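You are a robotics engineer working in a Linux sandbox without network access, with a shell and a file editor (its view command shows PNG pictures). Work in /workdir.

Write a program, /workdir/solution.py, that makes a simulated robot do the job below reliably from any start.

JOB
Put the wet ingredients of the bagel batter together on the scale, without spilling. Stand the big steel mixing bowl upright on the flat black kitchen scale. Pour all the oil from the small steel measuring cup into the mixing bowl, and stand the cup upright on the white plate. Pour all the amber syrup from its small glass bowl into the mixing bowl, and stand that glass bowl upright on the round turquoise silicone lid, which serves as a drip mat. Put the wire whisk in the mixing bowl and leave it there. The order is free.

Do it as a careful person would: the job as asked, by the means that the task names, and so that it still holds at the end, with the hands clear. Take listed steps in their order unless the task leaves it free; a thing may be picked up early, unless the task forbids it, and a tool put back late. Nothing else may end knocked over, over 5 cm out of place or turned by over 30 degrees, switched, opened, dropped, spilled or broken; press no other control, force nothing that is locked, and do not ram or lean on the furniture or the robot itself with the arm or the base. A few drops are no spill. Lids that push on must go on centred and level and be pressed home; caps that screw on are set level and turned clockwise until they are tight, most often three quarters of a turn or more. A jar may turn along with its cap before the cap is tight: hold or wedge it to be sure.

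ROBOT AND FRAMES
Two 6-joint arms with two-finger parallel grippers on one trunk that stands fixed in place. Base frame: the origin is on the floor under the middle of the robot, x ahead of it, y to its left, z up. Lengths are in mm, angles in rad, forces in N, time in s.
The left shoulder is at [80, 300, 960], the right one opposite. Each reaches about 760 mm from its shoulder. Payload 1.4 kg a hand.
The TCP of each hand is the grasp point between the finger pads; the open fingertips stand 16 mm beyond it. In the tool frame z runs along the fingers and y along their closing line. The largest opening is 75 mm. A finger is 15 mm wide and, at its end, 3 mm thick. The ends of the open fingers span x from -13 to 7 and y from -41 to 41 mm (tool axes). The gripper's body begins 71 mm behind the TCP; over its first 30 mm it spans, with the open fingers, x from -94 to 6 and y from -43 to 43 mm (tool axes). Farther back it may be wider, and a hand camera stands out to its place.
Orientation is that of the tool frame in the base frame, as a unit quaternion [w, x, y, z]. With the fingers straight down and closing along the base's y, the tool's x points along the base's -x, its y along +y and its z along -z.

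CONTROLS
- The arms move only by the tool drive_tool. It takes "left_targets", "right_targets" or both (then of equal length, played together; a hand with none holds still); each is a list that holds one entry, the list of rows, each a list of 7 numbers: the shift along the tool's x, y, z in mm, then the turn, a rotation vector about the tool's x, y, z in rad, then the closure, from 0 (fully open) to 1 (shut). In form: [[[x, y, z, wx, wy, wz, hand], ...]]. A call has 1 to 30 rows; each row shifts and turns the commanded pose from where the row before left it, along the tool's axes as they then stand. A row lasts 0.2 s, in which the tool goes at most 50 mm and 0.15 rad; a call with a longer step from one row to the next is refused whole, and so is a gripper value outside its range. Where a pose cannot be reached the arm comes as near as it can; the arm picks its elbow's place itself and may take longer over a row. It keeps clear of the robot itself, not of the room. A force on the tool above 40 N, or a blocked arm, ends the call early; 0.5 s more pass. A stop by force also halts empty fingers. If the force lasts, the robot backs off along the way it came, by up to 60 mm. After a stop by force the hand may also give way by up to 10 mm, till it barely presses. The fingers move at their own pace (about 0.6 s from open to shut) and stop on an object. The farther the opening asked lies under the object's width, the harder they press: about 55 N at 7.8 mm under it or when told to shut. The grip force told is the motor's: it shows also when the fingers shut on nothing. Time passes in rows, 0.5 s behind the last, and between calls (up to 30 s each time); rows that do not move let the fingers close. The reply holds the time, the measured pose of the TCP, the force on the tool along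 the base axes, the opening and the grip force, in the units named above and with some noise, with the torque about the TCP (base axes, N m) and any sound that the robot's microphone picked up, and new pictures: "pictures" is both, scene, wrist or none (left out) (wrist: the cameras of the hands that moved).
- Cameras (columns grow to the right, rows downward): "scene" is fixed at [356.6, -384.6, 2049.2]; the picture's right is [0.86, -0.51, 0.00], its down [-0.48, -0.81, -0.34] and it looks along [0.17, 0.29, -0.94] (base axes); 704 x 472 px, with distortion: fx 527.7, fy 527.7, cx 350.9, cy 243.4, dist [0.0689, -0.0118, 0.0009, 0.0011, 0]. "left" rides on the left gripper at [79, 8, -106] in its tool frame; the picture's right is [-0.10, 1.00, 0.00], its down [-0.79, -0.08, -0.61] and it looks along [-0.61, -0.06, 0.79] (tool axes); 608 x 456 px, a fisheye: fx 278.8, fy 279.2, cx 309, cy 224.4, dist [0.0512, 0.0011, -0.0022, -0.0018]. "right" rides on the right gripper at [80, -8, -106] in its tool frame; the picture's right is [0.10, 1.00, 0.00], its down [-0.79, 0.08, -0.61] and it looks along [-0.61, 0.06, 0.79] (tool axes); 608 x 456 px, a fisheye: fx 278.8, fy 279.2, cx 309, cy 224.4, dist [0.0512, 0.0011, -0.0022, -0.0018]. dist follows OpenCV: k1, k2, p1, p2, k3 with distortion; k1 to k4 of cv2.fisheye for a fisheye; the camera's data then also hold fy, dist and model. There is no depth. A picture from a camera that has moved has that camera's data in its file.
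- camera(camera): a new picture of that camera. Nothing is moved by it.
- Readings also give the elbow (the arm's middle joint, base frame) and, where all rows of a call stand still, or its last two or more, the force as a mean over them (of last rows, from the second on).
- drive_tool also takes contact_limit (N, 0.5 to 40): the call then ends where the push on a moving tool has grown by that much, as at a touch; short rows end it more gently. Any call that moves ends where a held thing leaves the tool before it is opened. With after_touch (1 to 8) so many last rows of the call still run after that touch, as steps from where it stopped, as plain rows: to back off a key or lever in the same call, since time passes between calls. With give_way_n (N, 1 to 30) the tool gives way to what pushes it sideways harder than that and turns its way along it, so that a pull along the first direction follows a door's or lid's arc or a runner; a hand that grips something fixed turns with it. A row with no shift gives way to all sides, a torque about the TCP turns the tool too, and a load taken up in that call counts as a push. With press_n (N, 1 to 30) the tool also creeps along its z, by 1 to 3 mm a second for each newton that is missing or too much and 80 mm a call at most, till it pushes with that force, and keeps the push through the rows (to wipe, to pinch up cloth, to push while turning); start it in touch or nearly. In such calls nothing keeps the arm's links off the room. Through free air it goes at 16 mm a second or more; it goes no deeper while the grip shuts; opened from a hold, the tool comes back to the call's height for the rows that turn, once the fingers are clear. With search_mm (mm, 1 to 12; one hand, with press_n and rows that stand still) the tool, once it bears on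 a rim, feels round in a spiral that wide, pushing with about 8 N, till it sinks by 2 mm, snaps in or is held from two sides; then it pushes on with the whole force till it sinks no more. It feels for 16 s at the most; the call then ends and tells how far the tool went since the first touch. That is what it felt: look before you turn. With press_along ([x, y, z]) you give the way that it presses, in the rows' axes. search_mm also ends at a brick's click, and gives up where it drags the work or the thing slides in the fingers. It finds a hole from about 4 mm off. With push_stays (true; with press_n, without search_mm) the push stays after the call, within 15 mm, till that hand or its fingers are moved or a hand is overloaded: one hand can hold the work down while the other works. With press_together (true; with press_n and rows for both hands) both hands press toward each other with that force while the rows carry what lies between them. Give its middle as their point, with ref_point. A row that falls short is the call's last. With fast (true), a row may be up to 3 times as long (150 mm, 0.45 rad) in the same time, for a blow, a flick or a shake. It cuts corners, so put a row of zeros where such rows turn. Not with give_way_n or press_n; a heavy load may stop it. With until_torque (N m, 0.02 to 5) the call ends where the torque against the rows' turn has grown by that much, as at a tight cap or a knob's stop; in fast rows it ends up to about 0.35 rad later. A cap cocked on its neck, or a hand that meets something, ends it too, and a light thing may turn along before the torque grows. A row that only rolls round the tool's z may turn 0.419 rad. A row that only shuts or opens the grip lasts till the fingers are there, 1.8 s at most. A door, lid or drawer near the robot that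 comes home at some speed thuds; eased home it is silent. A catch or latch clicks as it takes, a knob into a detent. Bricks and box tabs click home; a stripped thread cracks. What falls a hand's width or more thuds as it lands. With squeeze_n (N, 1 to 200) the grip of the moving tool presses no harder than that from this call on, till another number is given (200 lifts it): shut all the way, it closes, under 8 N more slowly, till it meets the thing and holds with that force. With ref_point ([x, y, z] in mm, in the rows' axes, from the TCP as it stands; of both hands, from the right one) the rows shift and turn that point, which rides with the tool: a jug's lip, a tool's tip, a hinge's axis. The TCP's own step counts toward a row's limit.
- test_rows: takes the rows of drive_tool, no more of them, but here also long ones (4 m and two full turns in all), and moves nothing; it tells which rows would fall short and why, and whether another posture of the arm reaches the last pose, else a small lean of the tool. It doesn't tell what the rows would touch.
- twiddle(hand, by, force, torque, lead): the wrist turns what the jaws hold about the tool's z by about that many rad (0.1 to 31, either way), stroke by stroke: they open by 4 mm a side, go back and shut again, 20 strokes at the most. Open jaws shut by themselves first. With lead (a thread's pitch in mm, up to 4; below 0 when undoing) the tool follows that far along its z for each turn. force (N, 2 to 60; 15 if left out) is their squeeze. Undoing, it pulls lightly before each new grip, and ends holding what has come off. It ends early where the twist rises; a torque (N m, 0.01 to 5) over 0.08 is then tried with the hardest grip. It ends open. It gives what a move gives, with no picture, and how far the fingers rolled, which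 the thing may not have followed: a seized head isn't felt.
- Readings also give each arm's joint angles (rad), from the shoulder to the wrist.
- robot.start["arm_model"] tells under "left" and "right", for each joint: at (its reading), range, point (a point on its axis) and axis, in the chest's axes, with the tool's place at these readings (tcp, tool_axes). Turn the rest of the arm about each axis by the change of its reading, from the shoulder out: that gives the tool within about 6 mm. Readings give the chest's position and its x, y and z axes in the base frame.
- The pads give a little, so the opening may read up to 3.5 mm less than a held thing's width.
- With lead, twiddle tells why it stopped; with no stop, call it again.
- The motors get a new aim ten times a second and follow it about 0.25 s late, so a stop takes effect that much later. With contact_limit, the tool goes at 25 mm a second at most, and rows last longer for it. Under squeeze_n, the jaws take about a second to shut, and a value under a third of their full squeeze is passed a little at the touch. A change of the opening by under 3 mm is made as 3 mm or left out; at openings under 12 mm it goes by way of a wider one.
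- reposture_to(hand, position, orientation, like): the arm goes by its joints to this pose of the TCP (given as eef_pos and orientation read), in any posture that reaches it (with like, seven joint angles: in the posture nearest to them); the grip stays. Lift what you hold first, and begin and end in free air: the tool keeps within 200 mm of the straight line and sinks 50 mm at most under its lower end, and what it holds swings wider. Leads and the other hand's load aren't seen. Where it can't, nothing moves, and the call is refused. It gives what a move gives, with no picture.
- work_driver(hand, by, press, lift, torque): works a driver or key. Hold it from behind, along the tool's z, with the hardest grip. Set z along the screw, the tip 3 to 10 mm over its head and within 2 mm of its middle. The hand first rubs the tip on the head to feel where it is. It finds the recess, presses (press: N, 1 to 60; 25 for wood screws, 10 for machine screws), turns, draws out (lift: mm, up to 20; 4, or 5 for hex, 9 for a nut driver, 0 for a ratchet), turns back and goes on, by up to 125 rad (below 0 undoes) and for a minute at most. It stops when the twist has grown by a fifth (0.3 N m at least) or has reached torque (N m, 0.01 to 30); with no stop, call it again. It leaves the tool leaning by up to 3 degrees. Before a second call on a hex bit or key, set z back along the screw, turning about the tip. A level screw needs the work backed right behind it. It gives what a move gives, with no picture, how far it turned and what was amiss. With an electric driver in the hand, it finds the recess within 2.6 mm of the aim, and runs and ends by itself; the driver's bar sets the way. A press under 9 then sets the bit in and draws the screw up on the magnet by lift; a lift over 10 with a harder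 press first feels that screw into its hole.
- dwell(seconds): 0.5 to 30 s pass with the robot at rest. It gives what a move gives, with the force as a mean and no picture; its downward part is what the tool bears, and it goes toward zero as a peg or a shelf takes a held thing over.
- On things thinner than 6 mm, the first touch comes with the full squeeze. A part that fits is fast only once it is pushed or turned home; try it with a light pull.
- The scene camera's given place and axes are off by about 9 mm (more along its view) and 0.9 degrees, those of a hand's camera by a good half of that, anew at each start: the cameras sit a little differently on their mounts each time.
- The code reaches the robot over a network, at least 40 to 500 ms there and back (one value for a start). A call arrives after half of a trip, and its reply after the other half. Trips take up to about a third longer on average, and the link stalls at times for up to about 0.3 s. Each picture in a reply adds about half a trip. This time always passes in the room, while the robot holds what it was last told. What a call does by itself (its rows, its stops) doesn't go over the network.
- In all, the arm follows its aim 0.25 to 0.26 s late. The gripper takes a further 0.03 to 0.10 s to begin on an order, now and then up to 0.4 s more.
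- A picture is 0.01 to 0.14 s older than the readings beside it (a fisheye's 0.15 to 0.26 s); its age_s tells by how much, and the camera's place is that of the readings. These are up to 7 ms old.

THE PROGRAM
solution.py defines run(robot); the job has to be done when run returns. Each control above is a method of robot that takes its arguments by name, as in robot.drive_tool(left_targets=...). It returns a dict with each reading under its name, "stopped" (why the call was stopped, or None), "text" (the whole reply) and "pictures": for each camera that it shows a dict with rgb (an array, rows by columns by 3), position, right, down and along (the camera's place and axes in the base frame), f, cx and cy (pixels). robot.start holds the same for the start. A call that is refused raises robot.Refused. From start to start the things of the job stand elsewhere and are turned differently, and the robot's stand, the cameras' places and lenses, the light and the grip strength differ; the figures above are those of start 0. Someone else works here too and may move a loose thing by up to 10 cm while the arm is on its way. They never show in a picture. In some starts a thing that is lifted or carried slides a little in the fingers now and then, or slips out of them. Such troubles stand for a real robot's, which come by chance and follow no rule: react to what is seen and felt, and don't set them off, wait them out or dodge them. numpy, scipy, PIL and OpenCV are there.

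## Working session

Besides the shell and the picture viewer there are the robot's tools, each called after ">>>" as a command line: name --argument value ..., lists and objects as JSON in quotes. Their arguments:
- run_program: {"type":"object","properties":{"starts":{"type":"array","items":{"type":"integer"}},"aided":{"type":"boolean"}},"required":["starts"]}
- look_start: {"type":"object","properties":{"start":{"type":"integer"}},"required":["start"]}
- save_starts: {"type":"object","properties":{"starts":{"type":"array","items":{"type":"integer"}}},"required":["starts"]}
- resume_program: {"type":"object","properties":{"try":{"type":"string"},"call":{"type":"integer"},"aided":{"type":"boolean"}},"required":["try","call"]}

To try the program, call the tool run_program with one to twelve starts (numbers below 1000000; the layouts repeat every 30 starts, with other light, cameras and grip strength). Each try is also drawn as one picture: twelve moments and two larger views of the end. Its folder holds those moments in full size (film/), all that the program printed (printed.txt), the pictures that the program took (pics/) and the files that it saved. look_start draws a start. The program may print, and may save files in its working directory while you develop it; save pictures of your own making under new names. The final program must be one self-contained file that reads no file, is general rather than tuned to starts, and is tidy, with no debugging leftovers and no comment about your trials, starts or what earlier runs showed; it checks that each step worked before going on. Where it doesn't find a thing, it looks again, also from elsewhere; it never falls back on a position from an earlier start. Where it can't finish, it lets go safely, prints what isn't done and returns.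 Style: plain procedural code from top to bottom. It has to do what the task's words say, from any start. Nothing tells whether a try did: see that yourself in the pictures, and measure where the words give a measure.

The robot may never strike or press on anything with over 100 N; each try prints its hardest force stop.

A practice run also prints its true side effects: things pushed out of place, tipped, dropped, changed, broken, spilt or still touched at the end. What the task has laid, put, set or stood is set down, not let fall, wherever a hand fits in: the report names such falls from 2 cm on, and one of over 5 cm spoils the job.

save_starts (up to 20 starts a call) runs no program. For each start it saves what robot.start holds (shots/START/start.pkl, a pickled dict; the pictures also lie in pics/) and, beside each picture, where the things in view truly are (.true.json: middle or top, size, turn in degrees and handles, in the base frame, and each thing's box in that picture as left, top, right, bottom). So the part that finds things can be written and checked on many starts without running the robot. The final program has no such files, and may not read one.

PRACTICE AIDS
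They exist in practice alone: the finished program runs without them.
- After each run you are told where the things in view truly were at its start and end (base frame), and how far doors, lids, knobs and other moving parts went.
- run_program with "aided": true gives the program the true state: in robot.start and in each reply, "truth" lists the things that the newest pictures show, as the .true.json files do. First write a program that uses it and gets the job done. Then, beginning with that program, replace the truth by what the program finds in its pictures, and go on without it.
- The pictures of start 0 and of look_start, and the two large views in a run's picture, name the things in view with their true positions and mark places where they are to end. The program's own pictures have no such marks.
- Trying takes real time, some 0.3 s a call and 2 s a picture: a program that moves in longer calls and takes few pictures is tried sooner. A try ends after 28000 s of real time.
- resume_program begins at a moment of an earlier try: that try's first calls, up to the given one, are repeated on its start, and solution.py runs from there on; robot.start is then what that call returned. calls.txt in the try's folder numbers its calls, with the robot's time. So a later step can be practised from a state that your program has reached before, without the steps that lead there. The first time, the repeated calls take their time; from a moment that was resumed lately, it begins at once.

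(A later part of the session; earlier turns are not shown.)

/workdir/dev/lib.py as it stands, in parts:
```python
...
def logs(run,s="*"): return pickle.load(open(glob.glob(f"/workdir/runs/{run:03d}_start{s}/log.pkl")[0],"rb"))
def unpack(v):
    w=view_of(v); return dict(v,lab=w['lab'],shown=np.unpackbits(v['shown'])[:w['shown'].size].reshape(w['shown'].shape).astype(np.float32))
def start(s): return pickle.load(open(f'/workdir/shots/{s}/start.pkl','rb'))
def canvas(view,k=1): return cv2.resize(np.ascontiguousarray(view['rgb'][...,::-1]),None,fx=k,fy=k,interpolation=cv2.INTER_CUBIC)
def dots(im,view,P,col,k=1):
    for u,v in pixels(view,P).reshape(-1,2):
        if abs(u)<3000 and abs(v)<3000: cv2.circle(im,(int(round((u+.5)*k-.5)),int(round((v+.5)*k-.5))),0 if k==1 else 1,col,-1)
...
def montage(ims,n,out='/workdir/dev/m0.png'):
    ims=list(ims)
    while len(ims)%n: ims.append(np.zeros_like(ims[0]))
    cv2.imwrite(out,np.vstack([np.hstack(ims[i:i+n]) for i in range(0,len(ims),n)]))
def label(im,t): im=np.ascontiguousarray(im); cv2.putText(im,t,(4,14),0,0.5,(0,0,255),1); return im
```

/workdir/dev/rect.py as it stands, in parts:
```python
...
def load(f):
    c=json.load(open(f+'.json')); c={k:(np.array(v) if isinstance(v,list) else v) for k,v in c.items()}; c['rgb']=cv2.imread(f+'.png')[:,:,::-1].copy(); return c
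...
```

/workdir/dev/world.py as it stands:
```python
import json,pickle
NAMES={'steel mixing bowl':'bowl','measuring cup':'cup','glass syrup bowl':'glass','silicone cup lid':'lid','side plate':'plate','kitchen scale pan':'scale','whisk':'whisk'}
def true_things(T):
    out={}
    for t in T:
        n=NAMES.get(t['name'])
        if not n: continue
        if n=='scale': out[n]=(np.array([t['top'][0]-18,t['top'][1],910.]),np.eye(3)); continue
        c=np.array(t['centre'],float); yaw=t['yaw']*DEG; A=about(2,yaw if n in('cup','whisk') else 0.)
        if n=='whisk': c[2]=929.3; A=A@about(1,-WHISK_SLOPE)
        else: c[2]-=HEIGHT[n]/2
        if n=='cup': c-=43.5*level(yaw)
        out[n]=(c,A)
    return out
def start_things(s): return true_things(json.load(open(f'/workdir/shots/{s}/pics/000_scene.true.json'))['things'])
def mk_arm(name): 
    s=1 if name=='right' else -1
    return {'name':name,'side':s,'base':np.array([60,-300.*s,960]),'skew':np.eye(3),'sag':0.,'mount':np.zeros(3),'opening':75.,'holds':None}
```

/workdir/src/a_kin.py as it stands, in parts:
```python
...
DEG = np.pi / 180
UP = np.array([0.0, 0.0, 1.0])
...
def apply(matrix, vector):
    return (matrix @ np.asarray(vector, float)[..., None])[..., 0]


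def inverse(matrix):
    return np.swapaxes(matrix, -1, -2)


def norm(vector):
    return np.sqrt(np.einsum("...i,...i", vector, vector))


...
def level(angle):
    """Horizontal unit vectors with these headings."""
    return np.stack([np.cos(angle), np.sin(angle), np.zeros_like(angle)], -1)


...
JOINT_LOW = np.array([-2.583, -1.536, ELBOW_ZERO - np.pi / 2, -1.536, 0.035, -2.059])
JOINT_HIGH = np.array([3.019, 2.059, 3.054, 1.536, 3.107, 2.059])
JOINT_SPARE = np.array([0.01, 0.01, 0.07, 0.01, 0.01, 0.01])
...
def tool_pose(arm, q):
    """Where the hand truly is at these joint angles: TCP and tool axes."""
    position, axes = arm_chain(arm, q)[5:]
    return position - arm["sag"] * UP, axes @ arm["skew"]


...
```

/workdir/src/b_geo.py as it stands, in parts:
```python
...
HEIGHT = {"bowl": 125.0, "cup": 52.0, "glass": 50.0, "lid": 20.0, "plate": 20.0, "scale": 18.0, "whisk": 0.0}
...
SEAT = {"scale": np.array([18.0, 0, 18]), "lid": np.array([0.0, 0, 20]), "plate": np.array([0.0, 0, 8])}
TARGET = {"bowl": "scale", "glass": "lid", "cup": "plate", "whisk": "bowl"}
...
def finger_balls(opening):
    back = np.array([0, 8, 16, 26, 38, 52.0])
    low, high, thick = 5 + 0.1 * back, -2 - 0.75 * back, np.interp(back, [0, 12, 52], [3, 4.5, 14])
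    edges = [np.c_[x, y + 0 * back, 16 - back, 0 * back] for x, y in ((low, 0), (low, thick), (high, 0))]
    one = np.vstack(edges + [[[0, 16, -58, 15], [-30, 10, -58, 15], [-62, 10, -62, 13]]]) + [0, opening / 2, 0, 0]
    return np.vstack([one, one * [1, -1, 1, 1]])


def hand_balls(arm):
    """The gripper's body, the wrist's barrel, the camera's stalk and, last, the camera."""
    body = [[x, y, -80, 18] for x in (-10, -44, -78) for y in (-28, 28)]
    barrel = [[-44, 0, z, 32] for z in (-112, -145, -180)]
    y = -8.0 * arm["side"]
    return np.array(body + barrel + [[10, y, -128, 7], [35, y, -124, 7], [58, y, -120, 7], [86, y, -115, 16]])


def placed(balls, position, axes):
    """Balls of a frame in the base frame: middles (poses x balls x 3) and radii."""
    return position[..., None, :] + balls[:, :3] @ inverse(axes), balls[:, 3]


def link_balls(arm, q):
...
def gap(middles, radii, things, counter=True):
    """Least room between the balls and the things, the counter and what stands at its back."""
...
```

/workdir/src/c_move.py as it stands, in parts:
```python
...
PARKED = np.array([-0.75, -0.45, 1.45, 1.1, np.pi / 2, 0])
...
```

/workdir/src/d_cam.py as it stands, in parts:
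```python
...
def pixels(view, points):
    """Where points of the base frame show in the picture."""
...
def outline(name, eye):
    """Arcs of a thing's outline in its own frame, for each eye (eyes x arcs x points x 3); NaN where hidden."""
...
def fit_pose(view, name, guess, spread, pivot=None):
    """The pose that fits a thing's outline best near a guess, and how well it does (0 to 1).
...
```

View /workdir/start0/pics/000_scene.png

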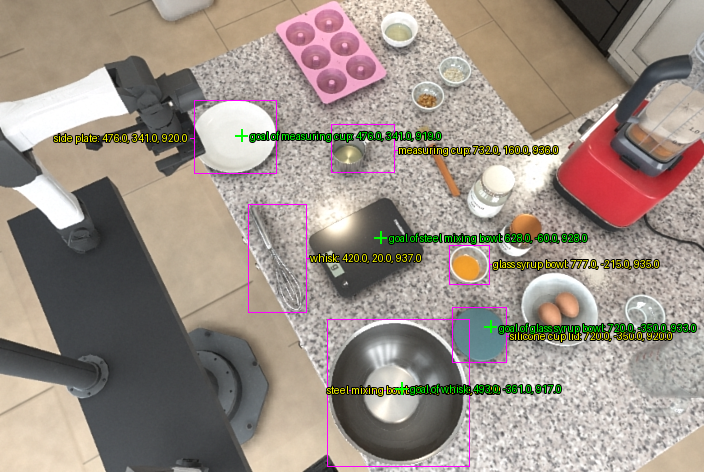

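```bash
cd /workdir; ls runs/014_start5 runs/014_start5/film | head -40; cat runs/014_start5/printed.txt | cut -c1-190 | head -150
```

```text
runs/014_start5:
calls.txt
film
film.png
log.pkl
pics
printed.txt
solution.py

runs/014_start5/film:
00_0s.png
01_31s.png
02_55s.png
03_89s.png
04_113s.png
05_143s.png
06_197s.png
07_233s.png
08_272s.png
09_346s.png
10_391s.png
11_442s.png
[  7.9] mount left [1.1 2.6 5.2]
[  7.9] PARK left call 4
[ 16.6] mount right [-0.1 -0.9 -2.1]
[ 16.6] PARK right call 10
[ 18.4]   find radi bowl match 0.75 edge 0.72 at [ 502. -306.  910.] err [ 16. -17.   0.] moved 
[ 18.4]   find radi scale match 0.87 edge 0.65 at [625.  23. 910.] err [ 15. -17.   0.] moved 
[ 18.4]   find radi plate match 0.83 edge 0.73 at [498. 343. 910.] err [ 13. -19.   0.] moved 
[ 18.4]   find radi lid match 1.00 edge 0.60 at [ 738. -295.  910.] err [ 16. -17.   0.] moved 
[ 18.4]   find radi glass match 1.00 edge 0.71 at [ 816. -121.  910.] err [ 14. -17.   0.] moved 
[ 18.4]   find radi cup match 1.00 edge 0.48 at [701. 244. 910.] err [ 13. -16.   0.] moved 
[ 18.4]   find radi whisk match 0.79 edge 0.48 at [437.  17. 929.] err [ 12. -10.   0.] moved 
hidden []
[ 18.4] TAKE bowl call 13
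[ 18.4] GRIP bowl right -1 [-46.  33.   0.   0.]
[ 38.7]   find radi bowl match 0.75 edge 0.71 at [ 502. -306.  910.] err [ 16. -17.   0.] moved [-0. -0.  0.]
[ 40.1]   sight bowl True 0.52 shift [-14.  11.   0.] skew [1.  0.1 0.7] sag 9.0 err [ 2. -6.  0.]
[ 49.2]   settle 1 calls, off [ 0.1 -0.2 -0.8] 0.2 deg
[ 52.8]   settle 3 calls, off [ 0.6 -0.3 -0.9] 0.2 deg
[ 58.0]   lower 4 calls, left -0.3 lag 1.7
[ 62.8]   hold bowl 0.52 width 7.8 change [0. 0. 0.] [0. 0. 0.] err before [-12.  -2.  59.] after [-12.  -2.  59.] tilt 2->2 {'yaw': 10.0, 'tilt': 0, 'foot_top_z': [910.0, 1035.0]}
[ 62.8] PUT right call 28
[ 62.8]   hold bowl 0.52 width 7.8 change [0. 0. 0.] [0. 0. 0.] err before [-12.  -2.  59.] after [-12.  -2.  59.] tilt 2->2 {'yaw': 10.0, 'tilt': 0, 'foot_top_z': [910.0, 1035.0]}
[ 69.2]   settle 1 calls, off [-1.6  2.2 -1. ] 0.7 deg
[ 76.7]   lower 6 calls, left 10.0 lag 5.0
[ 76.7] LET_GO right call 36
[ 82.3] PARK right call 38
[ 88.5]   ** TRUE MOVE bowl [158. 335.  18.] to [644.  46. 928.] {'yaw': 67.0, 'tilt': 0, 'foot_top_z': [928.0, 1053.0]}
[ 88.5]   find radi bowl match 0.90 edge 0.64 at [643.  41. 928.] err [-1. -5.  0.] moved [-4. -3.  0.]
[ 88.5]   find radi scale match 0.15 NONE
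[ 88.5]   find radi plate match 0.83 edge 0.73 at [484. 355. 910.] err [-1. -7.  0.] moved [ 0. -0.  0.]
[ 88.5]   find radi lid match 1.00 edge 0.61 at [ 723. -284.  910.] err [ 1. -6.  0.] moved [0. 0. 0.]
[ 88.5]   find radi glass match 0.99 edge 0.72 at [ 802. -110.  910.] err [-0. -6.  0.] moved [ 0. -0.  0.]
[ 88.5]   find radi cup match 1.00 edge 0.49 at [690. 252. 910.] err [ 2. -8.  0.] moved [ 3. -3.  0.]
[ 88.5]   find radi whisk match 0.71 edge 0.49 at [421.  16. 929.] err [ -4. -11.   0.] moved [ -2. -12.   0.]
hidden ['scale']
[ 88.5] TAKE glass call 41
[ 88.5] GRIP glass right 1 [56. 34. 36.  7.]
[105.2]   find radi glass match 0.99 edge 0.74 at [ 802. -110.  910.] err [-0. -6.  0.] moved [0. 0. 0.]
[106.7]   sight glass True 0.67 shift [-2. 10.  0.] skew [0.4 0.3 0.6] sag 7.2 err [-2.  4.  0.]
[116.5]   settle 3 calls, off [ 0.8  0.  -3.6] 0.3 deg
[117.3]   sight glass True 0.46 shift [-0.  1.  0.] skew [1.3 1.6 1.8] sag 7.1 err [-2.  6.  0.]
[121.1]   settle 2 calls, off [-0.9  0.4 -0.4] 0.4 deg
[126.3]   lower 4 calls, left -4.4 lag 5.0
[134.1]   hold glass 0.50 width 5.1 change [-4.  2.  6.] [-1. -4.  1.] err before [2. 4. 0.] after [9. 4. 0.] tilt 1->3 {'yaw': -143.0, 'tilt': 2, 'foot_top_z': [967.0, 1021.0]}
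[134.1] POUR right call 59
[134.1]   find radi bowl match 0.92 edge 0.68 at [641.  53. 928.] err [-3.  6.  0.] moved [0. 1. 0.]
[143.8]   settle 1 calls, off [0.9 0.7 2.4] 0.3 deg
[189.6] PUT right call 68
[196.6]   find radi lid match 0.96 edge 0.61 at [ 721. -273.  910.] err [-1.  5.  0.] moved [-0. -0.  0.]
[197.8]   sight lid True 0.57 shift [-2. -5.  0.] skew [-0.3  1.3  3.3] sag -3.7 err [-3.  0.  0.]
[199.2]   hold glass 0.53 width 3.6 change [-2. -1.  7.] [ 1. -6. -2.] err before [ 3.  7. 12.] after [9. 5. 8.] tilt 12->8 {'yaw': -144.0, 'tilt': 7, 'foot_top_z': [997.0, 1061.0]}
[204.0]   settle 1 calls, off [ 1.8  0.2 -0.9] 0.1 deg
[207.9]   lower 3 calls, left 10.7 lag 11.4
[207.9] LET_GO right call 77
[213.0] PARK right call 79
[218.1]   ** TRUE MOVE glass [ 54. -82. -74.] to [ 711. -280.  930.] {'yaw': -152.0, 'tilt': 0, 'foot_top_z': [930.0, 980.0]}
[218.1]   find radi bowl match 0.73 edge 0.65 at [640.  48. 928.] err [-4.  1.  0.] moved [1. 0. 0.]
[218.1]   find radi scale match 0.15 NONE
[218.1]   find radi plate match 0.83 edge 0.73 at [479. 361. 910.] err [-6. -1.  0.] moved [-0. -0.  0.]
[218.1]   find radi lid match 0.68 NONE
[218.1]     rim 0.63
[218.1]   find radi glass match 0.00 edge 0.66 at [ 707. -281.  930.] err [-4. -1.  0.] moved [-13.  -1.   0.]
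[218.1]   find radi cup match 1.00 edge 0.49 at [686. 259. 910.] err [-3. -1.  0.] moved [0. 0. 0.]
[218.1]   find radi whisk match 0.75 edge 0.49 at [418.  22. 929.] err [-7. -5.  0.] moved [ 2. -0.  0.]
hidden ['scale', 'lid']
[218.1] TAKE cup call 82
[218.1] GRIP cup left -1 [-55.  38.   2.   3.]
[233.2]   find radi cup match 1.00 edge 0.50 at [686. 259. 910.] err [-3. -1.  0.] moved [0. 0. 0.]
[234.7]   sight cup True 0.47 shift [-1.  1.  0.] skew [ 2.1 -4.9 -0.3] sag -4.6 err [-3. -0.  0.]
[241.4]   settle 3 calls, off [ 1.3 -0.2  1.1] 0.2 deg
[242.2]   sight cup True 0.44 shift [ 1. -0.  0.] skew [ 3.2 -3.5 -2.1] sag -11.0 err [-2. -1.  0.]
[245.7]   settle 2 calls, off [ 0.1 -0.1 -1.5] 0.2 deg
[250.6]   lower 4 calls, left -2.0 lag 6.7
[255.8]   hold cup 0.53 width 5.7 change [-3. -0.  6.] [-0. -5.  1.] err before [8. 2. 6.] after [13.  4.  4.] tilt 2->4 {'yaw': -19.0, 'tilt': 4, 'foot_top_z': [956.0, 1017.0]}
[255.8] POUR left call 100
[255.8]   find radi bowl match 0.70 edge 0.66 at [638.  49. 928.] err [-6.  2.  0.] moved [-2.  0.  0.]
[265.4]   settle 1 calls, off [ 0.7 -1.4 -4.1] 0.7 deg
[297.2] PUT left call 109
[305.1]   find radi plate match 0.87 edge 0.71 at [479. 362. 910.] err [-6. -0.  0.] moved [-0. -0.  0.]
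[306.3]   sight plate True 0.53 shift [  9. -10.   0.] skew [-1.6 -2.5  1.3] sag -11.9 err [  4. -10.   0.]
[307.7]   hold cup 0.43 width 4.2 change [8. 4. 4.] [-3.  4.  3.] err before [ 2.  2. 17.] after [ 2.  9. 10.] tilt 20->25 {'yaw': -73.0, 'tilt': 17, 'foot_top_z': [945.0, 1049.0]}
[319.0]   settle 1 calls, off [-0.9  0.5 -2.1] 0.2 deg
[322.7]   lower 3 calls, left 0.6 lag -2.2
[322.7] LET_GO left call 120
[326.9] PARK left call 122
[330.7]   ** TRUE MOVE cup [143.  -6. -55.] to [492. 351. 916.] {'yaw': 11.0, 'tilt': 0, 'foot_top_z': [916.0, 968.0]}
[330.7]   find radi bowl match 0.90 edge 0.65 at [649.  39. 928.] err [ 5. -8.  0.] moved [ 1. -0.  0.]
[330.7]   find radi scale match 0.16 NONE
[330.7]   find radi plate match 0.47 edge 0.68 at [489. 351. 910.] err [  4. -11.   0.] moved [ 0. -0.  0.]
[330.7]   find radi lid match 0.77 edge 0.52 at [ 728. -286.  910.] err [ 5. -8.  0.] moved [-0.  1.  0.]
[330.7]     rim 0.63
[330.7]   find radi glass match 0.00 edge 0.66 at [ 718. -290.  930.] err [  7. -10.   0.] moved [0. 0. 0.]
[330.7]     rim 0.41
[330.7]   find radi cup match 0.24 edge 0.40 at [497. 342. 918.] err [ 4. -8.  2.] moved [ 9. -9.  0.]
[330.7]   find radi whisk match 0.74 edge 0.40 at [427.  13. 929.] err [  2. -14.   0.] moved [-1.  0.  0.]
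hidden ['scale']
[330.7] TAKE whisk call 125
[330.7] GRIP whisk left 1 [-15.   0. -12.  17.]
[346.4]   find radi whisk match 0.62 edge 0.40 at [406.  47. 929.] err [-19.  20.   0.] moved [-21.  34.   0.]
[355.8]   find radi whisk match 0.66 edge 0.40 at [431.   8. 929.] err [  6. -19.   0.] moved [ 25. -39.   0.]
[366.8]   ** TRUE MOVE whisk [ 27. -55.   0.] to [452. -28. 929.] {'yaw': -78.0, 'tilt': 0, 'foot_top_z': [910.0, 963.0]}
[366.8]   find radi whisk match 0.55 edge 0.40 at [454. -41. 929.] err [  2. -13.   0.] moved [ 23. -49.   0.]
SETBACK the left hand's camera does not show the whisk
[366.8] PARK left call 132
[375.9]   find radi bowl match 0.89 edge 0.67 at [648.  40. 928.] err [ 4. -7.  0.] moved [-1.  1.  0.]
[375.9]   find radi scale match 0.17 NONE
[375.9]   find radi plate match 0.50 edge 0.68 at [489. 351. 910.] err [  4. -11.   0.] moved [ 0. -0.  0.]
[375.9]   find radi lid match 0.77 edge 0.52 at [ 729. -287.  910.] err [ 6. -9.  0.] moved [ 0. -1.  0.]
[375.9]     rim 0.63
[375.9]   find radi glass match 0.00 edge 0.66 at [ 717. -290.  930.] err [  6. -10.   0.] moved [-0. -0.  0.]
[375.9]     rim 0.41
[375.9]   find radi cup match 0.24 edge 0.39 at [497. 342. 918.] err [ 4. -8.  2.] moved [-0.  0.  0.]
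[375.9]   find radi whisk match 0.70 edge 0.39 at [454. -41. 929.] err [  2. -13.   0.] moved [0. 0. 0.]
hidden ['scale']
[375.9] TAKE whisk call 135
[375.9] GRIP whisk left 1 [-18.   0.  95.  -3.]
[391.1]   find radi whisk match 0.47 NONE
[395.5]   sight whisk True 0.48 shift [-4. 16.  0.] skew [-1.6 -2.6  1.3] sag -13.3 err [-2.  3.  0.]
[399.2]   settle 1 calls, off [-0.7 -0.1 -1.7] 0.4 deg
[400.1]   sight whisk True 0.46 shift [-2. -6.  0.] skew [-1.6 -2.5  1.3] sag -12.8 err [-4. -3.  0.]
[402.9]   settle 2 calls, off [-1.4 -0.  -1.2] 0.5 deg
[406.3]   lower 2 calls, left 20.4 lag 16.7
[411.9]   hold whisk 0.38 width 19.8 change [ 0. -1.  1.] [0. 1. 0.] err before [-1.  1. 70.] after [-2.  1. 68.] tilt 4->4 {'yaw': -78.0, 'tilt': 3, 'foot_top_z': [969.0, 1026.0]}
[411.9] PUT left call 149
[413.1]   hold whisk 0.35 width 19.8 change [0. 0. 1.] [0. 0. 0.] err before [-2.  1. 68.] after [-2.  1. 68.] tilt 4->3 {'yaw': -78.0, 'tilt': 3, 'foot_top_z': [969.0, 1026.0]}
[426.9]   settle 1 calls, off [-1.2  1.4  1.6] 0.3 deg
[431.7]   lower 4 calls, left 5.3 lag 7.3
[431.7] LET_GO left call 157
[435.9] PARK left call 159
[441.8]   ** TRUE MOVE whisk [158.  38.   0.] to [603.  11. 929.] {'yaw': 43.0, 'tilt': 55, 'foot_top_z': [906.0, 1140.0]}
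[441.8]   find radi bowl match 0.91 edge 0.63 at [643.  50. 928.] err [-1.  3.  0.] moved [ 1. -0.  0.]
[441.8]   find radi scale match 0.12 NONE
[441.8]   find radi plate match 0.49 edge 0.68 at [483. 361. 910.] err [-2. -1.  0.] moved [-0. -0.  0.]
[441.8]   find radi lid match 0.77 edge 0.52 at [ 723. -277.  910.] err [-0.  1.  0.] moved [-0.  0.  0.]
[441.8]     rim 0.64
[441.8]   find radi glass match 0.00 edge 0.66 at [ 711. -280.  930.] err [0. 0. 0.] moved [-0. -0.  0.]
[441.8]     rim 0.4
[441.8]   find radi cup match 0.21 edge 0.38 at [508. 333. 918.] err [ 16. -18.   2.] moved [ 17. -20.   0.]
[441.8]   find radi whisk match 0.46 NONE
hidden ['scale', 'whisk']
```

```bash
cd /workdir; for f in t25 t27 t28; do echo "== $f"; cat dev/$f.py; done
```

```text
== t25
exec(open('/workdir/dev/lib.py').read())
import collections
R=collections.defaultdict(list)
for s in (0,1,4,5,6,7,8,9,10,11,12,13):
    L=logs(14,s); things={}
    for e in L:
        if e['kind']=='scene': things=e['things']; continue
        n=e['name']
        if n=='whisk' or e['pivot'] is None or e['spread'][0]<5: continue
        v=unpack(e['view']); c=cues_of(v)
        p,m=find_by_surface(v,c,n,without(things,n),e['guess'][0])
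        R[n,e['spread'][0]].append(f"{m:.2f}/{norm((p[0]-e['pose'][0])*FLAT):.0f}/{e['score']:.2f}")
for k,v in R.items(): print(k,' '.join(v))
== t27
exec(open('/workdir/dev/lib.py').read())
off=np.array([float(sys.argv[1]),float(sys.argv[2]),0]); W=float(sys.argv[3])
_gc=grip_cost
def grip_cost(arm,things,name,pose):
    q=solve_arm(arm,*pose)[0]; Q=np.stack([raised(arm,q,r) for r in (0,35,70)])
    B={'bowl':things['bowl']}
    r=np.minimum(gap(*placed(hand_balls(arm),*tool_pose(arm,Q)),B,False),gap(*link_balls(arm,Q),B,False)).min(0)
    return _gc(arm,things,name,pose)+W*short_of(r,16)
for s in map(int,sys.argv[4:]):
    T=start_things(s); arm=mk_arm('right'); bot={'things':T}
    if off[0]<99: T['bowl']=(T['scale'][0]+SEAT['scale']+off,np.eye(3))
    out=f"{s} rel {(T['glass'][0]-T['scale'][0]*[0,1,0])[:2].round()}"
    for side in (1,-1):
        c,x=plan_grip(bot,'glass',arm,side)
        if c>150: continue
        pose,hold,_=grip_of('glass',T['glass'],side,x); q,sl=solve_arm(arm,*pose); Q=np.stack([raised(arm,q,r) for r in (0,20,40,60)])
        h,hr=placed(hand_balls(arm),*tool_pose(arm,Q)); l,lr=link_balls(arm,Q); B={'bowl':T['bowl']}; O=without(T,'bowl')
        out+=f" | {side:+d} c{c:.0f} {(x[:4]/DEG).round()} bowl: cam {gap(h[:,-4:],hr[-4:],B,False).min():.0f} body {gap(h[:,:-4],hr[:-4],B,False).min():.0f} links {gap(l,lr,B,False).min():.0f}; rest: cam {gap(h[:,-4:],hr[-4:],O).min():.0f} body {gap(h[:,:-4],hr[:-4],O).min():.0f}"
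    print(out,flush=True)
== t28
exec(open('/workdir/dev/lib.py').read())
L=logs(14,10); txt=open('/workdir/runs/014_start10/printed.txt').read()
import re
t=float(re.search(r'\[ *([0-9.]+)\] POUR left',txt)[1])
e=min([e for e in L if e['kind']=='scene'],key=lambda e:abs(e['t']-t))
bot={'things':dict(e['things']),'arms':e['arms'],'readings':e['readings']}; arm=e['arms'][0]
src=open('/workdir/src/f_plan.py').read(); src=src[src.index('def plan_pour'):].replace("    if max(norm(","    for k in sorted(plans): print(k,plans[k][:2]/DEG,away/DEG,plans[k][2:]-bowl,room_around(arm,tipped(k,plans[k])[0],bot['things'],front),solve_arm(arm,*tool_pose(arm,tipped(k,plans[k])[0]))[1],tipped(k,plans[k])[1])\n    if max(norm(")
exec(src)
print(bot['things']['bowl'][0])
try: plan_pour(bot,arm)
except Setback as x: print(x)
```

```bash
cd /workdir; cat > dev/t30.py <<'EOF'
exec(open('/workdir/dev/lib.py').read())
import collections
R=collections.defaultdict(lambda:([],[]))
rng=np.random.default_rng(1)
for s in map(int,sys.argv[1:]):
    for e in logs(14,s):
        if e['kind']!='fit' or e['name']=='whisk' or e['pivot'] is None or e['spread'][0]<5: continue
        v=unpack(e['view']); key=(e['name'],e['spread'][0])
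        R[key][0].append(round(float(e['score']),2))
        for k in range(3):
            g=(e['guess'][0]+rng.uniform(35,100)*level(rng.uniform(0,6.28)),e['guess'][1])
            p,sc=fit_pose(v,e['name'],g,e['spread'],e['pivot'])
            # is it the true thing after all?
            d=norm(pixels(v,p[0]+HEIGHT[e['name']]*UP)-pixels(v,e['pose'][0]+HEIGHT[e['name']]*UP))
            if d>8: R[key][1].append(round(float(sc),2))
for k in sorted(R): print(k,'true',sorted(R[k][0]),'false',sorted(R[k][1])[-8:])
EOF
(timeout 500 python3 dev/t30.py 0 1 4 5 6 7 > /tmp/a.txt & timeout 500 python3 dev/t30.py 8 9 10 11 12 13 > /tmp/b.txt; wait); cat /tmp/a.txt /tmp/b.txt
```

```text
('bowl', 16) true [0.52, 0.53, 0.54, 0.55, 0.55, 0.57, 0.59] false [0.18, 0.19, 0.19, 0.2, 0.21, 0.25]
('cup', 6) true [0.4, 0.41, 0.43, 0.43, 0.44, 0.48] false [0.29, 0.29, 0.32, 0.35, 0.35, 0.35, 0.38, 0.4]
('cup', 16) true [0.42, 0.46, 0.46, 0.46, 0.47, 0.47] false [0.26, 0.26, 0.28, 0.3, 0.3, 0.3, 0.32, 0.33]
('glass', 6) true [0.34, 0.38, 0.43, 0.44, 0.46, 0.47] false [0.3, 0.3, 0.31, 0.32, 0.33, 0.33, 0.34, 0.34]
('glass', 16) true [0.53, 0.6, 0.64, 0.64, 0.67, 0.68] false [0.24, 0.24, 0.26, 0.27, 0.27, 0.29, 0.29, 0.31]
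('lid', 16) true [0.57, 0.57, 0.57, 0.57, 0.59, 0.62] false [0.29, 0.3, 0.31, 0.32, 0.34, 0.37, 0.38, 0.41]
('plate', 16) true [0.53, 0.58, 0.59, 0.59, 0.61, 0.63] false [0.25, 0.37, 0.38]
('bowl', 16) true [0.5, 0.52, 0.54, 0.55, 0.56, 0.57] false [0.18]
('cup', 6) true [0.39, 0.43, 0.43, 0.43, 0.43, 0.44, 0.46, 0.5] false [0.32, 0.32, 0.34, 0.35, 0.36, 0.36, 0.36, 0.4]
('cup', 16) true [0.43, 0.45, 0.47, 0.47, 0.48, 0.48, 0.5, 0.5] false [0.31, 0.32, 0.33, 0.33, 0.34, 0.34, 0.35, 0.35]
('glass', 6) true [0.4, 0.4, 0.42, 0.42, 0.44, 0.44] false [0.33, 0.33, 0.35, 0.35, 0.4, 0.4, 0.41, 0.46]
('glass', 16) true [0.6, 0.61, 0.63, 0.66, 0.67, 0.7] false [0.27, 0.28, 0.28, 0.29, 0.3, 0.3, 0.43, 0.5]
('lid', 16) true [0.53, 0.55, 0.56, 0.56, 0.57, 0.57] false [0.28, 0.32, 0.37, 0.38, 0.41]
('plate', 16) true [0.51, 0.57, 0.61, 0.62, 0.62, 0.64, 0.65] false [0.23, 0.28, 0.33, 0.43]
```

```bash
cd /workdir; cat > dev/t31.py <<'EOF'
exec(open('/workdir/dev/lib.py').read())
ims=[]
name=sys.argv[1]
for s in map(int,sys.argv[2:]):
    for e in logs(14,s):
        if e['kind']!='fit' or e['name']!=name or e['pivot'] is None or e['spread'][0]!=6: continue
        v=unpack(e['view']); im=canvas(v); at,A=e['pose']
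        dots(im,v,at+outline(name,apply(inverse(A),v['position']-at)[None])[0]@A.T,(0,255,0))
        ims.append(label(im[60:400,100:560],f"{s} {e['score']:.2f}")); break
montage(ims,3)
EOF
python3 dev/t31.py glass 0 1 4 5 8 9; cp dev/m0.png dev/m1.png; python3 dev/t31.py cup 0 1 4 5 8 9
```

```text
(no output)
```

View /workdir/dev/m1.png

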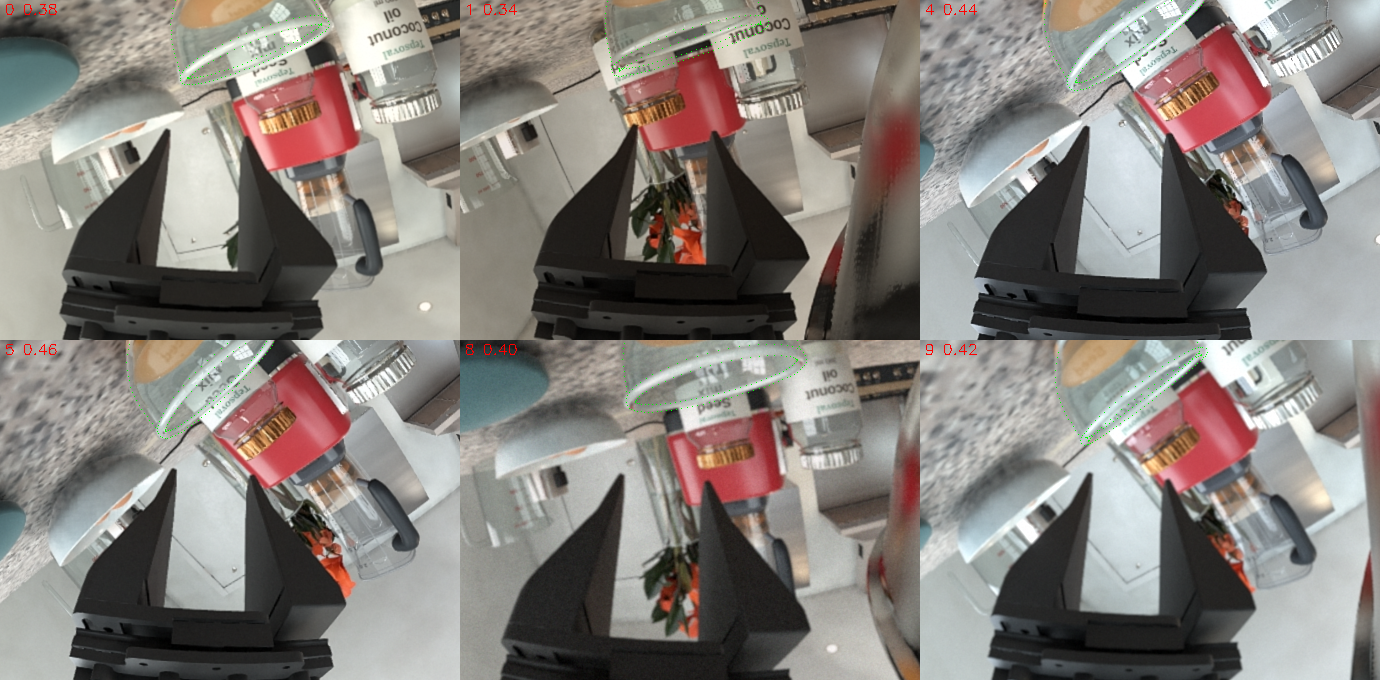

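View /workdir/dev/m0.png

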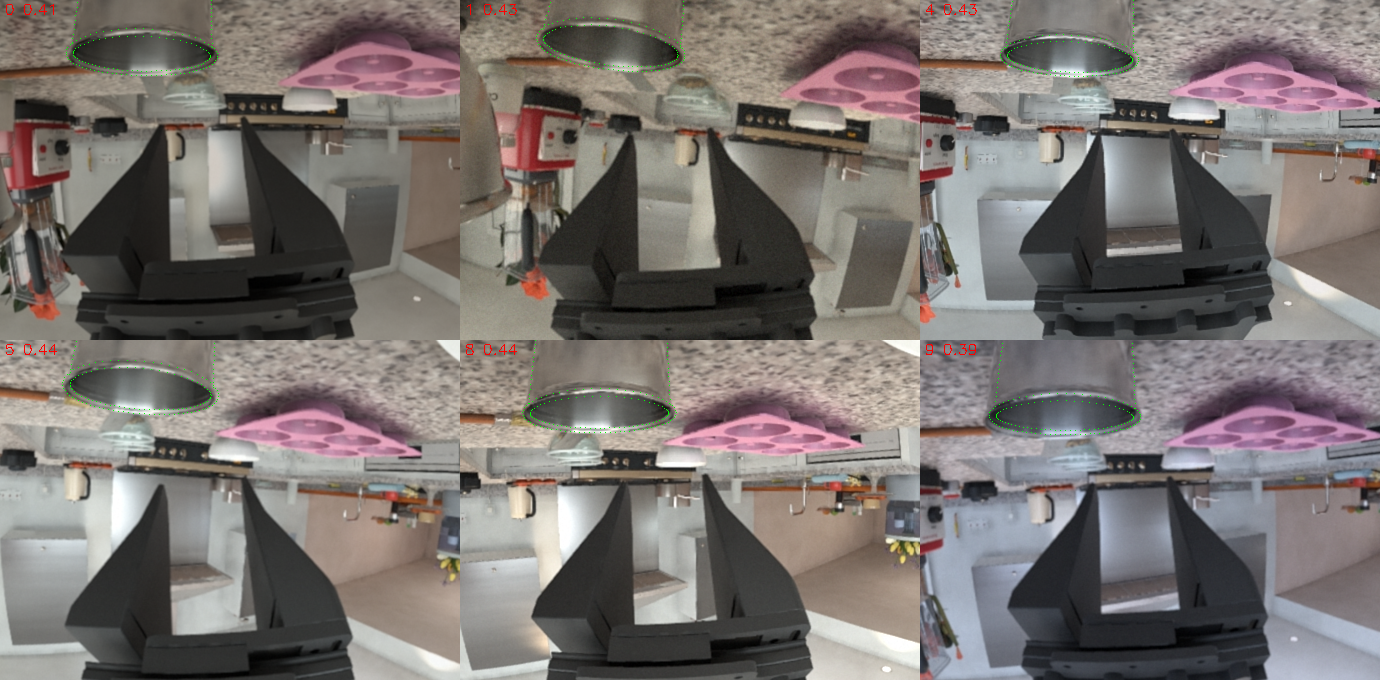

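```bash
cd /workdir; cat > dev/ends.py <<'EOF'
exec(open('/workdir/dev/lib.py').read())
run=int(sys.argv[1])
for d in sorted(glob.glob(f'/workdir/runs/{run:03d}_start*'),key=lambda d:int(d.split('start')[1])):
    L=pickle.load(open(d+'/log.pkl','rb')); T=[e for e in L if e['kind']=='scene'][-1]['truth']
    if not T: continue
    print(d.split('start')[1],' '.join(f"{n} {(T[n][0]-T[TARGET[n]][0]-SEAT.get(TARGET[n],0)).round()}" for n in TARGET if n in T))
EOF
python3 dev/ends.py 14; grep -h -A8 "PUT right" runs/014_start13/printed.txt | cut -c1-200 | tail -12; python3 - <<'EOF'
import json
for t in json.load(open('/workdir/shots/13/pics/000_scene.true.json'))['things']: print(t)
EOF
```

```text
0 bowl [22. 18. -0.] glass [-3. -5.  0.] cup [ 5.  0. -2.] whisk [-6. 55.  2.]
1 bowl [11. 40. -0.] glass [2. 6. 0.] cup [ 2.  9. -2.] whisk [-275.  183.    2.]
4 bowl [-2.  0. -0.] glass [-4. -6.  0.] cup [-9. -4. -2.] whisk [ 21. -56.   2.]
5 bowl [16.  7. -0.] glass [-12.  -2.   0.] cup [  7. -11.  -2.] whisk [-41. -36.   2.]
6 bowl [29. 16. -0.] glass [-14.  -3.   0.] cup [-8.  4. -2.] whisk [-17. -54.   2.]
7 bowl [-17. 148. -12.] glass [-3.  2.  0.] cup [ 1.  3. -2.] whisk [-55.  18.  13.]
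8 bowl [21.  9. -0.] glass [ 4. -3.  0.] cup [ 6.  6. -2.] whisk [-44.  32.   2.]
9 bowl [12. 16. -0.] glass [-7.  3.  0.] cup [-11.   9.  -2.] whisk [-46. -50.   2.]
10 bowl [15.  9. -0.] glass [ 3. -1.  0.] cup [ 1.  8. -2.] whisk [-38.  38.   2.]
11 bowl [ 6. 10. -0.] glass [-2.  0.  0.] cup [ 1.  1. -2.] whisk [  1. -55.   2.]
12 bowl [17. 10. -0.] glass [-9. -4.  0.] cup [-3.  3. -2.] whisk [-37.  45.   2.]
13 bowl [ 8. 12. -0.] glass [-21.  -2.   0.] cup [ 0.  3. -2.] whisk [  0. -55.   2.]
[218.1] PARK right call 78
[223.5]   ** TRUE MOVE glass [ 50. -72. -75.] to [ 708. -275.  930.] {'yaw': -114.0, 'tilt': 6, 'foot_top_z': [925.0, 985.0]}
--
[382.5] PUT right call 137
[384.0]   hold whisk 0.47 width 19.8 change [ 0.  0. -1.] [-0.  0. -0.] err before [ 8. 18. 64.] after [ 8. 18. 64.] tilt 4->4 {'yaw': 92.0, 'tilt': 2, 'foot_top_z': [979.0, 1037.0]}
[396.7]   settle 2 calls, off [ 1.8  1.4 -0. ] 0.4 deg
[401.4]   lower 3 calls, left 11.4 lag 12.3
[401.4] LET_GO right call 145
[406.2] PARK right call 147
[411.7]   ** TRUE MOVE whisk [212. -42.   0.] to [636.  -3. 929.] {'yaw': 89.0, 'tilt': 61, 'foot_top_z': [907.0, 1139.0]}
[411.7]   find radi bowl match 0.63 edge 0.56 at [644.  49. 928.] err [ 8. -3.  0.] moved [-0. -2.  0.]
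[411.7]   find radi scale match 0.45 NONE
{'name': 'steel mixing bowl', 'centre': [512.0, -244.0, 972.0], 'size': [260.0, 256.0, 125.0], 'yaw': 90.0, 'tilt': 0, 'foot_top_z': [910.0, 1035.0], 'box': [348, 127, 467, 235]}
{'name': 'kitchen scale pan', 'top': [628.0, 40.0, 928.0], 'size': [146.0, 140.0], 'yaw': -90.0}
{'name': 'measuring cup', 'centre': [732.0, 260.0, 936.0], 'size': [165.0, 78.0, 52.0], 'yaw': 0.0, 'tilt': 0, 'foot_top_z': [910.0, 962.0], 'handles': [[781.0, 260.0, 960.0]], 'box': [144, 248, 205, 310]}
{'name': 'side plate', 'centre': [538.0, 332.0, 920.0], 'size': [200.0, 197.0, 20.0], 'yaw': -90.0, 'tilt': 0, 'foot_top_z': [910.0, 930.0], 'box': [155, 318, 253, 417]}
{'name': 'glass syrup bowl', 'centre': [717.0, -110.0, 935.0], 'size': [84.0, 84.0, 50.0], 'yaw': -101.0, 'tilt': 0, 'foot_top_z': [910.0, 960.0], 'box': [283, 157, 319, 193]}
{'name': 'silicone cup lid', 'centre': [729.0, -273.0, 920.0], 'size': [114.0, 114.0, 20.0], 'yaw': 171.0, 'tilt': 0, 'foot_top_z': [910.0, 930.0], 'box': [323, 117, 368, 157]}
{'name': 'whisk', 'centre': [440.0, 50.0, 937.0], 'size': [289.0, 56.0, 53.0], 'yaw': 90.0, 'tilt': 0, 'foot_top_z': [910.0, 963.0], 'handles': [[442.0, -30.0, 924.0]], 'box': [284, 261, 379, 353]}
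{'name': 'baking unit top drawer', 'centre': [609.0, 350.0, 723.0], 'handles': [[387.0, 350.0, 751.0]], 'moves': 'slides', 'axis': [-1.0, 0.0, 0.0], 'now': 0.0, 'shut_open': [0.0, 380.0]}
{'name': 'bowl cupboard drawer', 'centre': [609.0, -275.0, 734.0], 'handles': [[387.0, -275.0, 761.0]], 'moves': 'slides', 'axis': [-1.0, 0.0, 0.0], 'now': 0.0, 'shut_open': [0.0, 380.0], 'box': [430, 244, 440, 254]}
{'name': 'kitchen scale tare button', 'centre': [524.0, -15.0, 929.0], 'handles': [[524.0, -15.0, 931.0]], 'moves': 'slides', 'axis': [0.0, 0.0, -1.0], 'now': -0.0, 'shut_open': [0.0, 2.0], 'box': [325, 256, 333, 264]}
{'name': 'kitchen scale', 'centre': [610.0, 40.0, 919.0], 'size': [170.0, 220.0, 18.0], 'yaw': -90.0, 'tilt': 0, 'foot_top_z': [910.0, 928.0], 'box': [230, 200, 342, 306]}
```

```bash
cd /workdir; cat > dev/t32.py <<'EOF'
exec(open('/workdir/dev/lib.py').read())
ims=[]
for s in (13,5,0):
    L=logs(14,s)
    for e in L:
        if e['kind']=='fit' and e['name']=='lid':
            v=unpack(e['view']); im=canvas(v); at,A=e['pose']
            dots(im,v,at+outline('lid',apply(inverse(A),v['position']-at)[None])[0]@A.T,(0,255,0))
            ims.append(label(im[0:340,100:560],f"{s} {e['score']:.2f}")); break
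for s in (13,5,0):
    e=[e for e in logs(14,s) if e['kind']=='scene'][-1]; v=unpack(e['view']); u,w=map(int,pixels(v,e['things']['lid'][0]))
    ims.append(cv2.resize(np.pad(canvas(v),((60,60),(60,60),(0,0)))[w+60-43:w+60+42,u+60-57:u+60+58],(460,340),interpolation=cv2.INTER_CUBIC))
montage(ims,3)
EOF
python3 dev/t32.py
```

```text
(no output)
```

View /workdir/dev/m0.png

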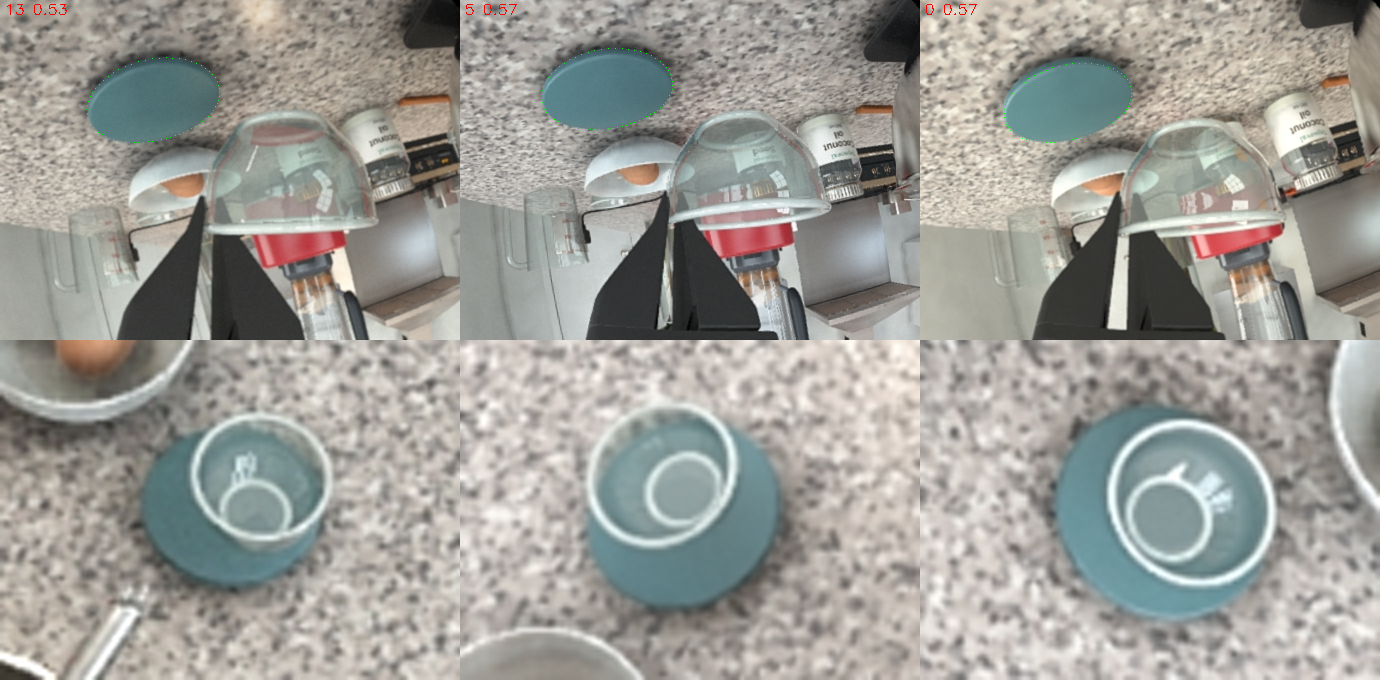

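```bash
cd /workdir; cat > dev/t33.py <<'EOF'
exec(open('/workdir/dev/lib.py').read())
for s in range(30):
    if s%30==3: continue
    d=start(s); T=start_things(s); out=str(s)
    for h in ('left','right'):
        arm=mk_arm(h); q=np.delete(d[h+'_joint angles'],2); p,A=tool_pose(arm,q)
        out+=f" | {h[0]} {p.round()} q {(q[:4]/DEG).round()}"
        for k in (0,0.15,0.25):
            b=np.clip(q+k*np.array([0,-1,1,0,0,0]),JOINT_LOW+JOINT_SPARE,JOINT_HIGH-JOINT_SPARE)
            stops=[q,b,np.r_[q[0],PARKED[1:]],PARKED]
            Q=np.vstack([np.linspace(a,b,15) for a,b in zip(stops,stops[1:])]); tp=tool_pose(arm,Q)
            r=np.minimum(gap(*placed(np.vstack([hand_balls(arm),finger_balls(75)]),*tp),T),gap(*link_balls(arm,Q),T))
            out+=f" {r[0]:.0f}>{r[15:].min():.0f}"
    if 1: print(out)
EOF
python3 dev/t33.py; grep -n -i "astray\|did not get" -B3 -A3 runs/014_start4/printed.txt | cut -c1-170; head -5 runs/014_start4/calls.txt
```

```text
0 | l [ 305.  300. 1033.] q [ 0.  5. 87. 88.] 112>111 112>140 112>166 | r [ 237. -463. 1035.] q [-36.   1.  91.  88.] 178>176 178>192 178>199
1 | l [305. 301. 884.] q [ -0.   8. 118.  54.] 25>25 25>49 25>65 | r [ 224. -614.  889.] q [-57.  24.  96.  59.] 81>77 81>78 81>81
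2 | l [306. 301. 885.] q [ -0.   8. 118.  54.] 13>13 13>42 13>62 | r [ 231. -605.  890.] q [-55.  24.  96.  59.] 76>76 76>101 76>117
4 | l [303. 300. 889.] q [ -0.   8. 118.  55.] 26>26 26>53 26>68 | r [ 293. -376.  884.] q [-16.   7. 119.  53.] 31>31 31>47 31>59
5 | l [ 303.  303. 1033.] q [-0.  5. 87. 88.] 120>117 120>153 120>165 | r [ 237. -462. 1034.] q [-36.   1.  91.  88.] 178>176 178>192 178>199
6 | l [307. 300. 885.] q [  0.   8. 118.  53.] 26>26 26>50 26>65 | r [ 292. -377.  884.] q [-15.   7. 119.  54.] 31>31 31>56 31>73
7 | l [ 306.  300. 1032.] q [-0.  5. 88. 87.] 120>120 120>153 120>166 | r [ 235. -460. 1034.] q [-36.   1.  91.  88.] 179>175 179>191 179>199
8 | l [ 306.  303. 1032.] q [-0.  5. 88. 87.] 117>117 117>153 117>165 | r [ 238. -461. 1034.] q [-36.   1.  91.  88.] 176>175 176>191 176>199
9 | l [306. 303. 886.] q [ -0.   8. 118.  54.] 23>23 23>50 23>66 | r [ 292. -377.  885.] q [-15.   7. 119.  54.] 32>32 32>47 32>59
10 | l [292. 378. 885.] q [-16.   7. 119.  54.] 32>32 32>56 32>74 | r [ 226. -602.  887.] q [-55.  24.  97.  59.] 77>77 77>102 77>117
11 | l [ 303.  301. 1034.] q [-0.  5. 87. 88.] 131>128 131>153 131>166 | r [ 237. -463. 1035.] q [-36.   1.  91.  88.] 178>176 178>192 178>199
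12 | l [ 303.  300. 1033.] q [ 0.  5. 87. 88.] 130>128 130>153 130>166 | r [ 237. -462. 1034.] q [-36.   1.  91.  88.] 178>175 178>191 178>199
13 | l [306. 300. 884.] q [  0.   8. 118.  54.] 25>25 25>49 25>65 | r [ 296. -378.  885.] q [-16.   7. 119.  53.] 22>18 22>36 22>48
14 | l [ 308.  298. 1033.] q [ 0.  5. 87. 87.] 110>110 110>137 110>165 | r [ 236. -463. 1035.] q [-36.   1.  91.  88.] 178>176 178>192 178>200
15 | l [ 307.  303. 1033.] q [-0.  5. 87. 87.] 128>128 128>153 128>166 | r [ 237. -463. 1035.] q [-36.   1.  91.  88.] 178>176 178>192 178>199
16 | l [303. 299. 888.] q [  0.   8. 118.  55.] 29>29 29>52 29>68 | r [ 292. -378.  884.] q [-15.   7. 119.  54.] 31>31 31>56 31>73
17 | l [ 306.  301. 1033.] q [ 0.  5. 87. 88.] 111>111 111>140 111>166 | r [ 238. -461. 1033.] q [-36.   1.  91.  88.] 176>174 176>191 176>198
18 | l [ 306.  299. 1034.] q [-0.  5. 87. 88.] 118>118 118>153 118>166 | r [ 238. -461. 1034.] q [-36.   1.  91.  88.] 177>175 177>191 177>199
19 | l [294. 376. 885.] q [-15.   7. 119.  53.] 17>17 17>43 17>61 | r [ 253. -588.  886.] q [-50.  25.  96.  59.] 56>56 56>75 56>79
20 | l [306. 300. 885.] q [  0.   8. 118.  54.] 26>26 26>50 26>65 | r [ 306. -302.  884.] q [ -0.   8. 118.  54.] 25>25 25>49 25>65
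21 | l [306. 300. 884.] q [ -0.   8. 118.  54.] 19>19 19>46 19>65 | r [ 293. -376.  884.] q [-15.   7. 119.  53.] 31>31 31>47 31>58
22 | l [307. 301. 885.] q [  0.   8. 118.  54.] 26>26 26>50 26>65 | r [ 295. -379.  885.] q [-15.   7. 119.  53.] 18>14 18>30 18>43
23 | l [307. 299. 885.] q [  0.   8. 118.  54.] 26>26 26>49 26>65 | r [ 295. -377.  884.] q [-15.   7. 119.  53.] 24>21 24>39 24>52
24 | l [ 306.  302. 1033.] q [-0.  5. 87. 88.] 129>128 129>153 129>166 | r [ 237. -463. 1035.] q [-36.   1.  91.  88.] 178>176 178>192 178>199
25 | l [ 307.  300. 1033.] q [ 0.  5. 87. 87.] 117>117 117>153 117>166 | r [ 238. -462. 1035.] q [-36.   1.  91.  87.] 177>175 177>192 177>199
26 | l [307. 301. 885.] q [ -0.   8. 118.  53.] 26>26 26>49 26>65 | r [ 214. -614.  886.] q [-58.  24.  97.  58.] 84>67 84>74 84>82
27 | l [ 307.  299. 1033.] q [ 0.  5. 87. 87.] 119>119 119>153 119>166 | r [ 238. -462. 1034.] q [-36.   1.  91.  87.] 177>175 177>191 177>199
28 | l [ 306.  300. 1033.] q [ 0.  5. 87. 88.] 129>128 129>153 129>166 | r [ 237. -463. 1034.] q [-36.   1.  91.  88.] 178>176 178>192 178>199
29 | l [ 306.  298. 1034.] q [ 0.  5. 87. 88.] 117>117 117>153 117>166 | r [ 237. -462. 1035.] q [-36.   1.  91.  88.] 178>176 178>192 178>199
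24-[ 78.0]   lower 5 calls, left -1.5 lag -22.8
25-[ 78.0] LET_GO left call 40
26-[ 81.5] PARK left call 42
27:SETBACK the left arm did not get through (None)
28-[ 84.8] PARK left call 43
29-[ 89.5]   ** TRUE MOVE bowl [135. 267.  18.] to [645.  47. 928.] {'yaw': -88.0, 'tilt': 0, 'foot_top_z': [928.0, 1053.0]}
30-[ 89.5]   find radi bowl match 0.76 edge 0.61 at [659.  69. 928.] err [14. 22.  0.] moved [23. 11.  0.]
1 4.6 s drive_tool
2 5.5 s drive_tool
3 6.3 s drive_tool
4 7.6 s drive_tool
5 8.6 s drive_tool
```

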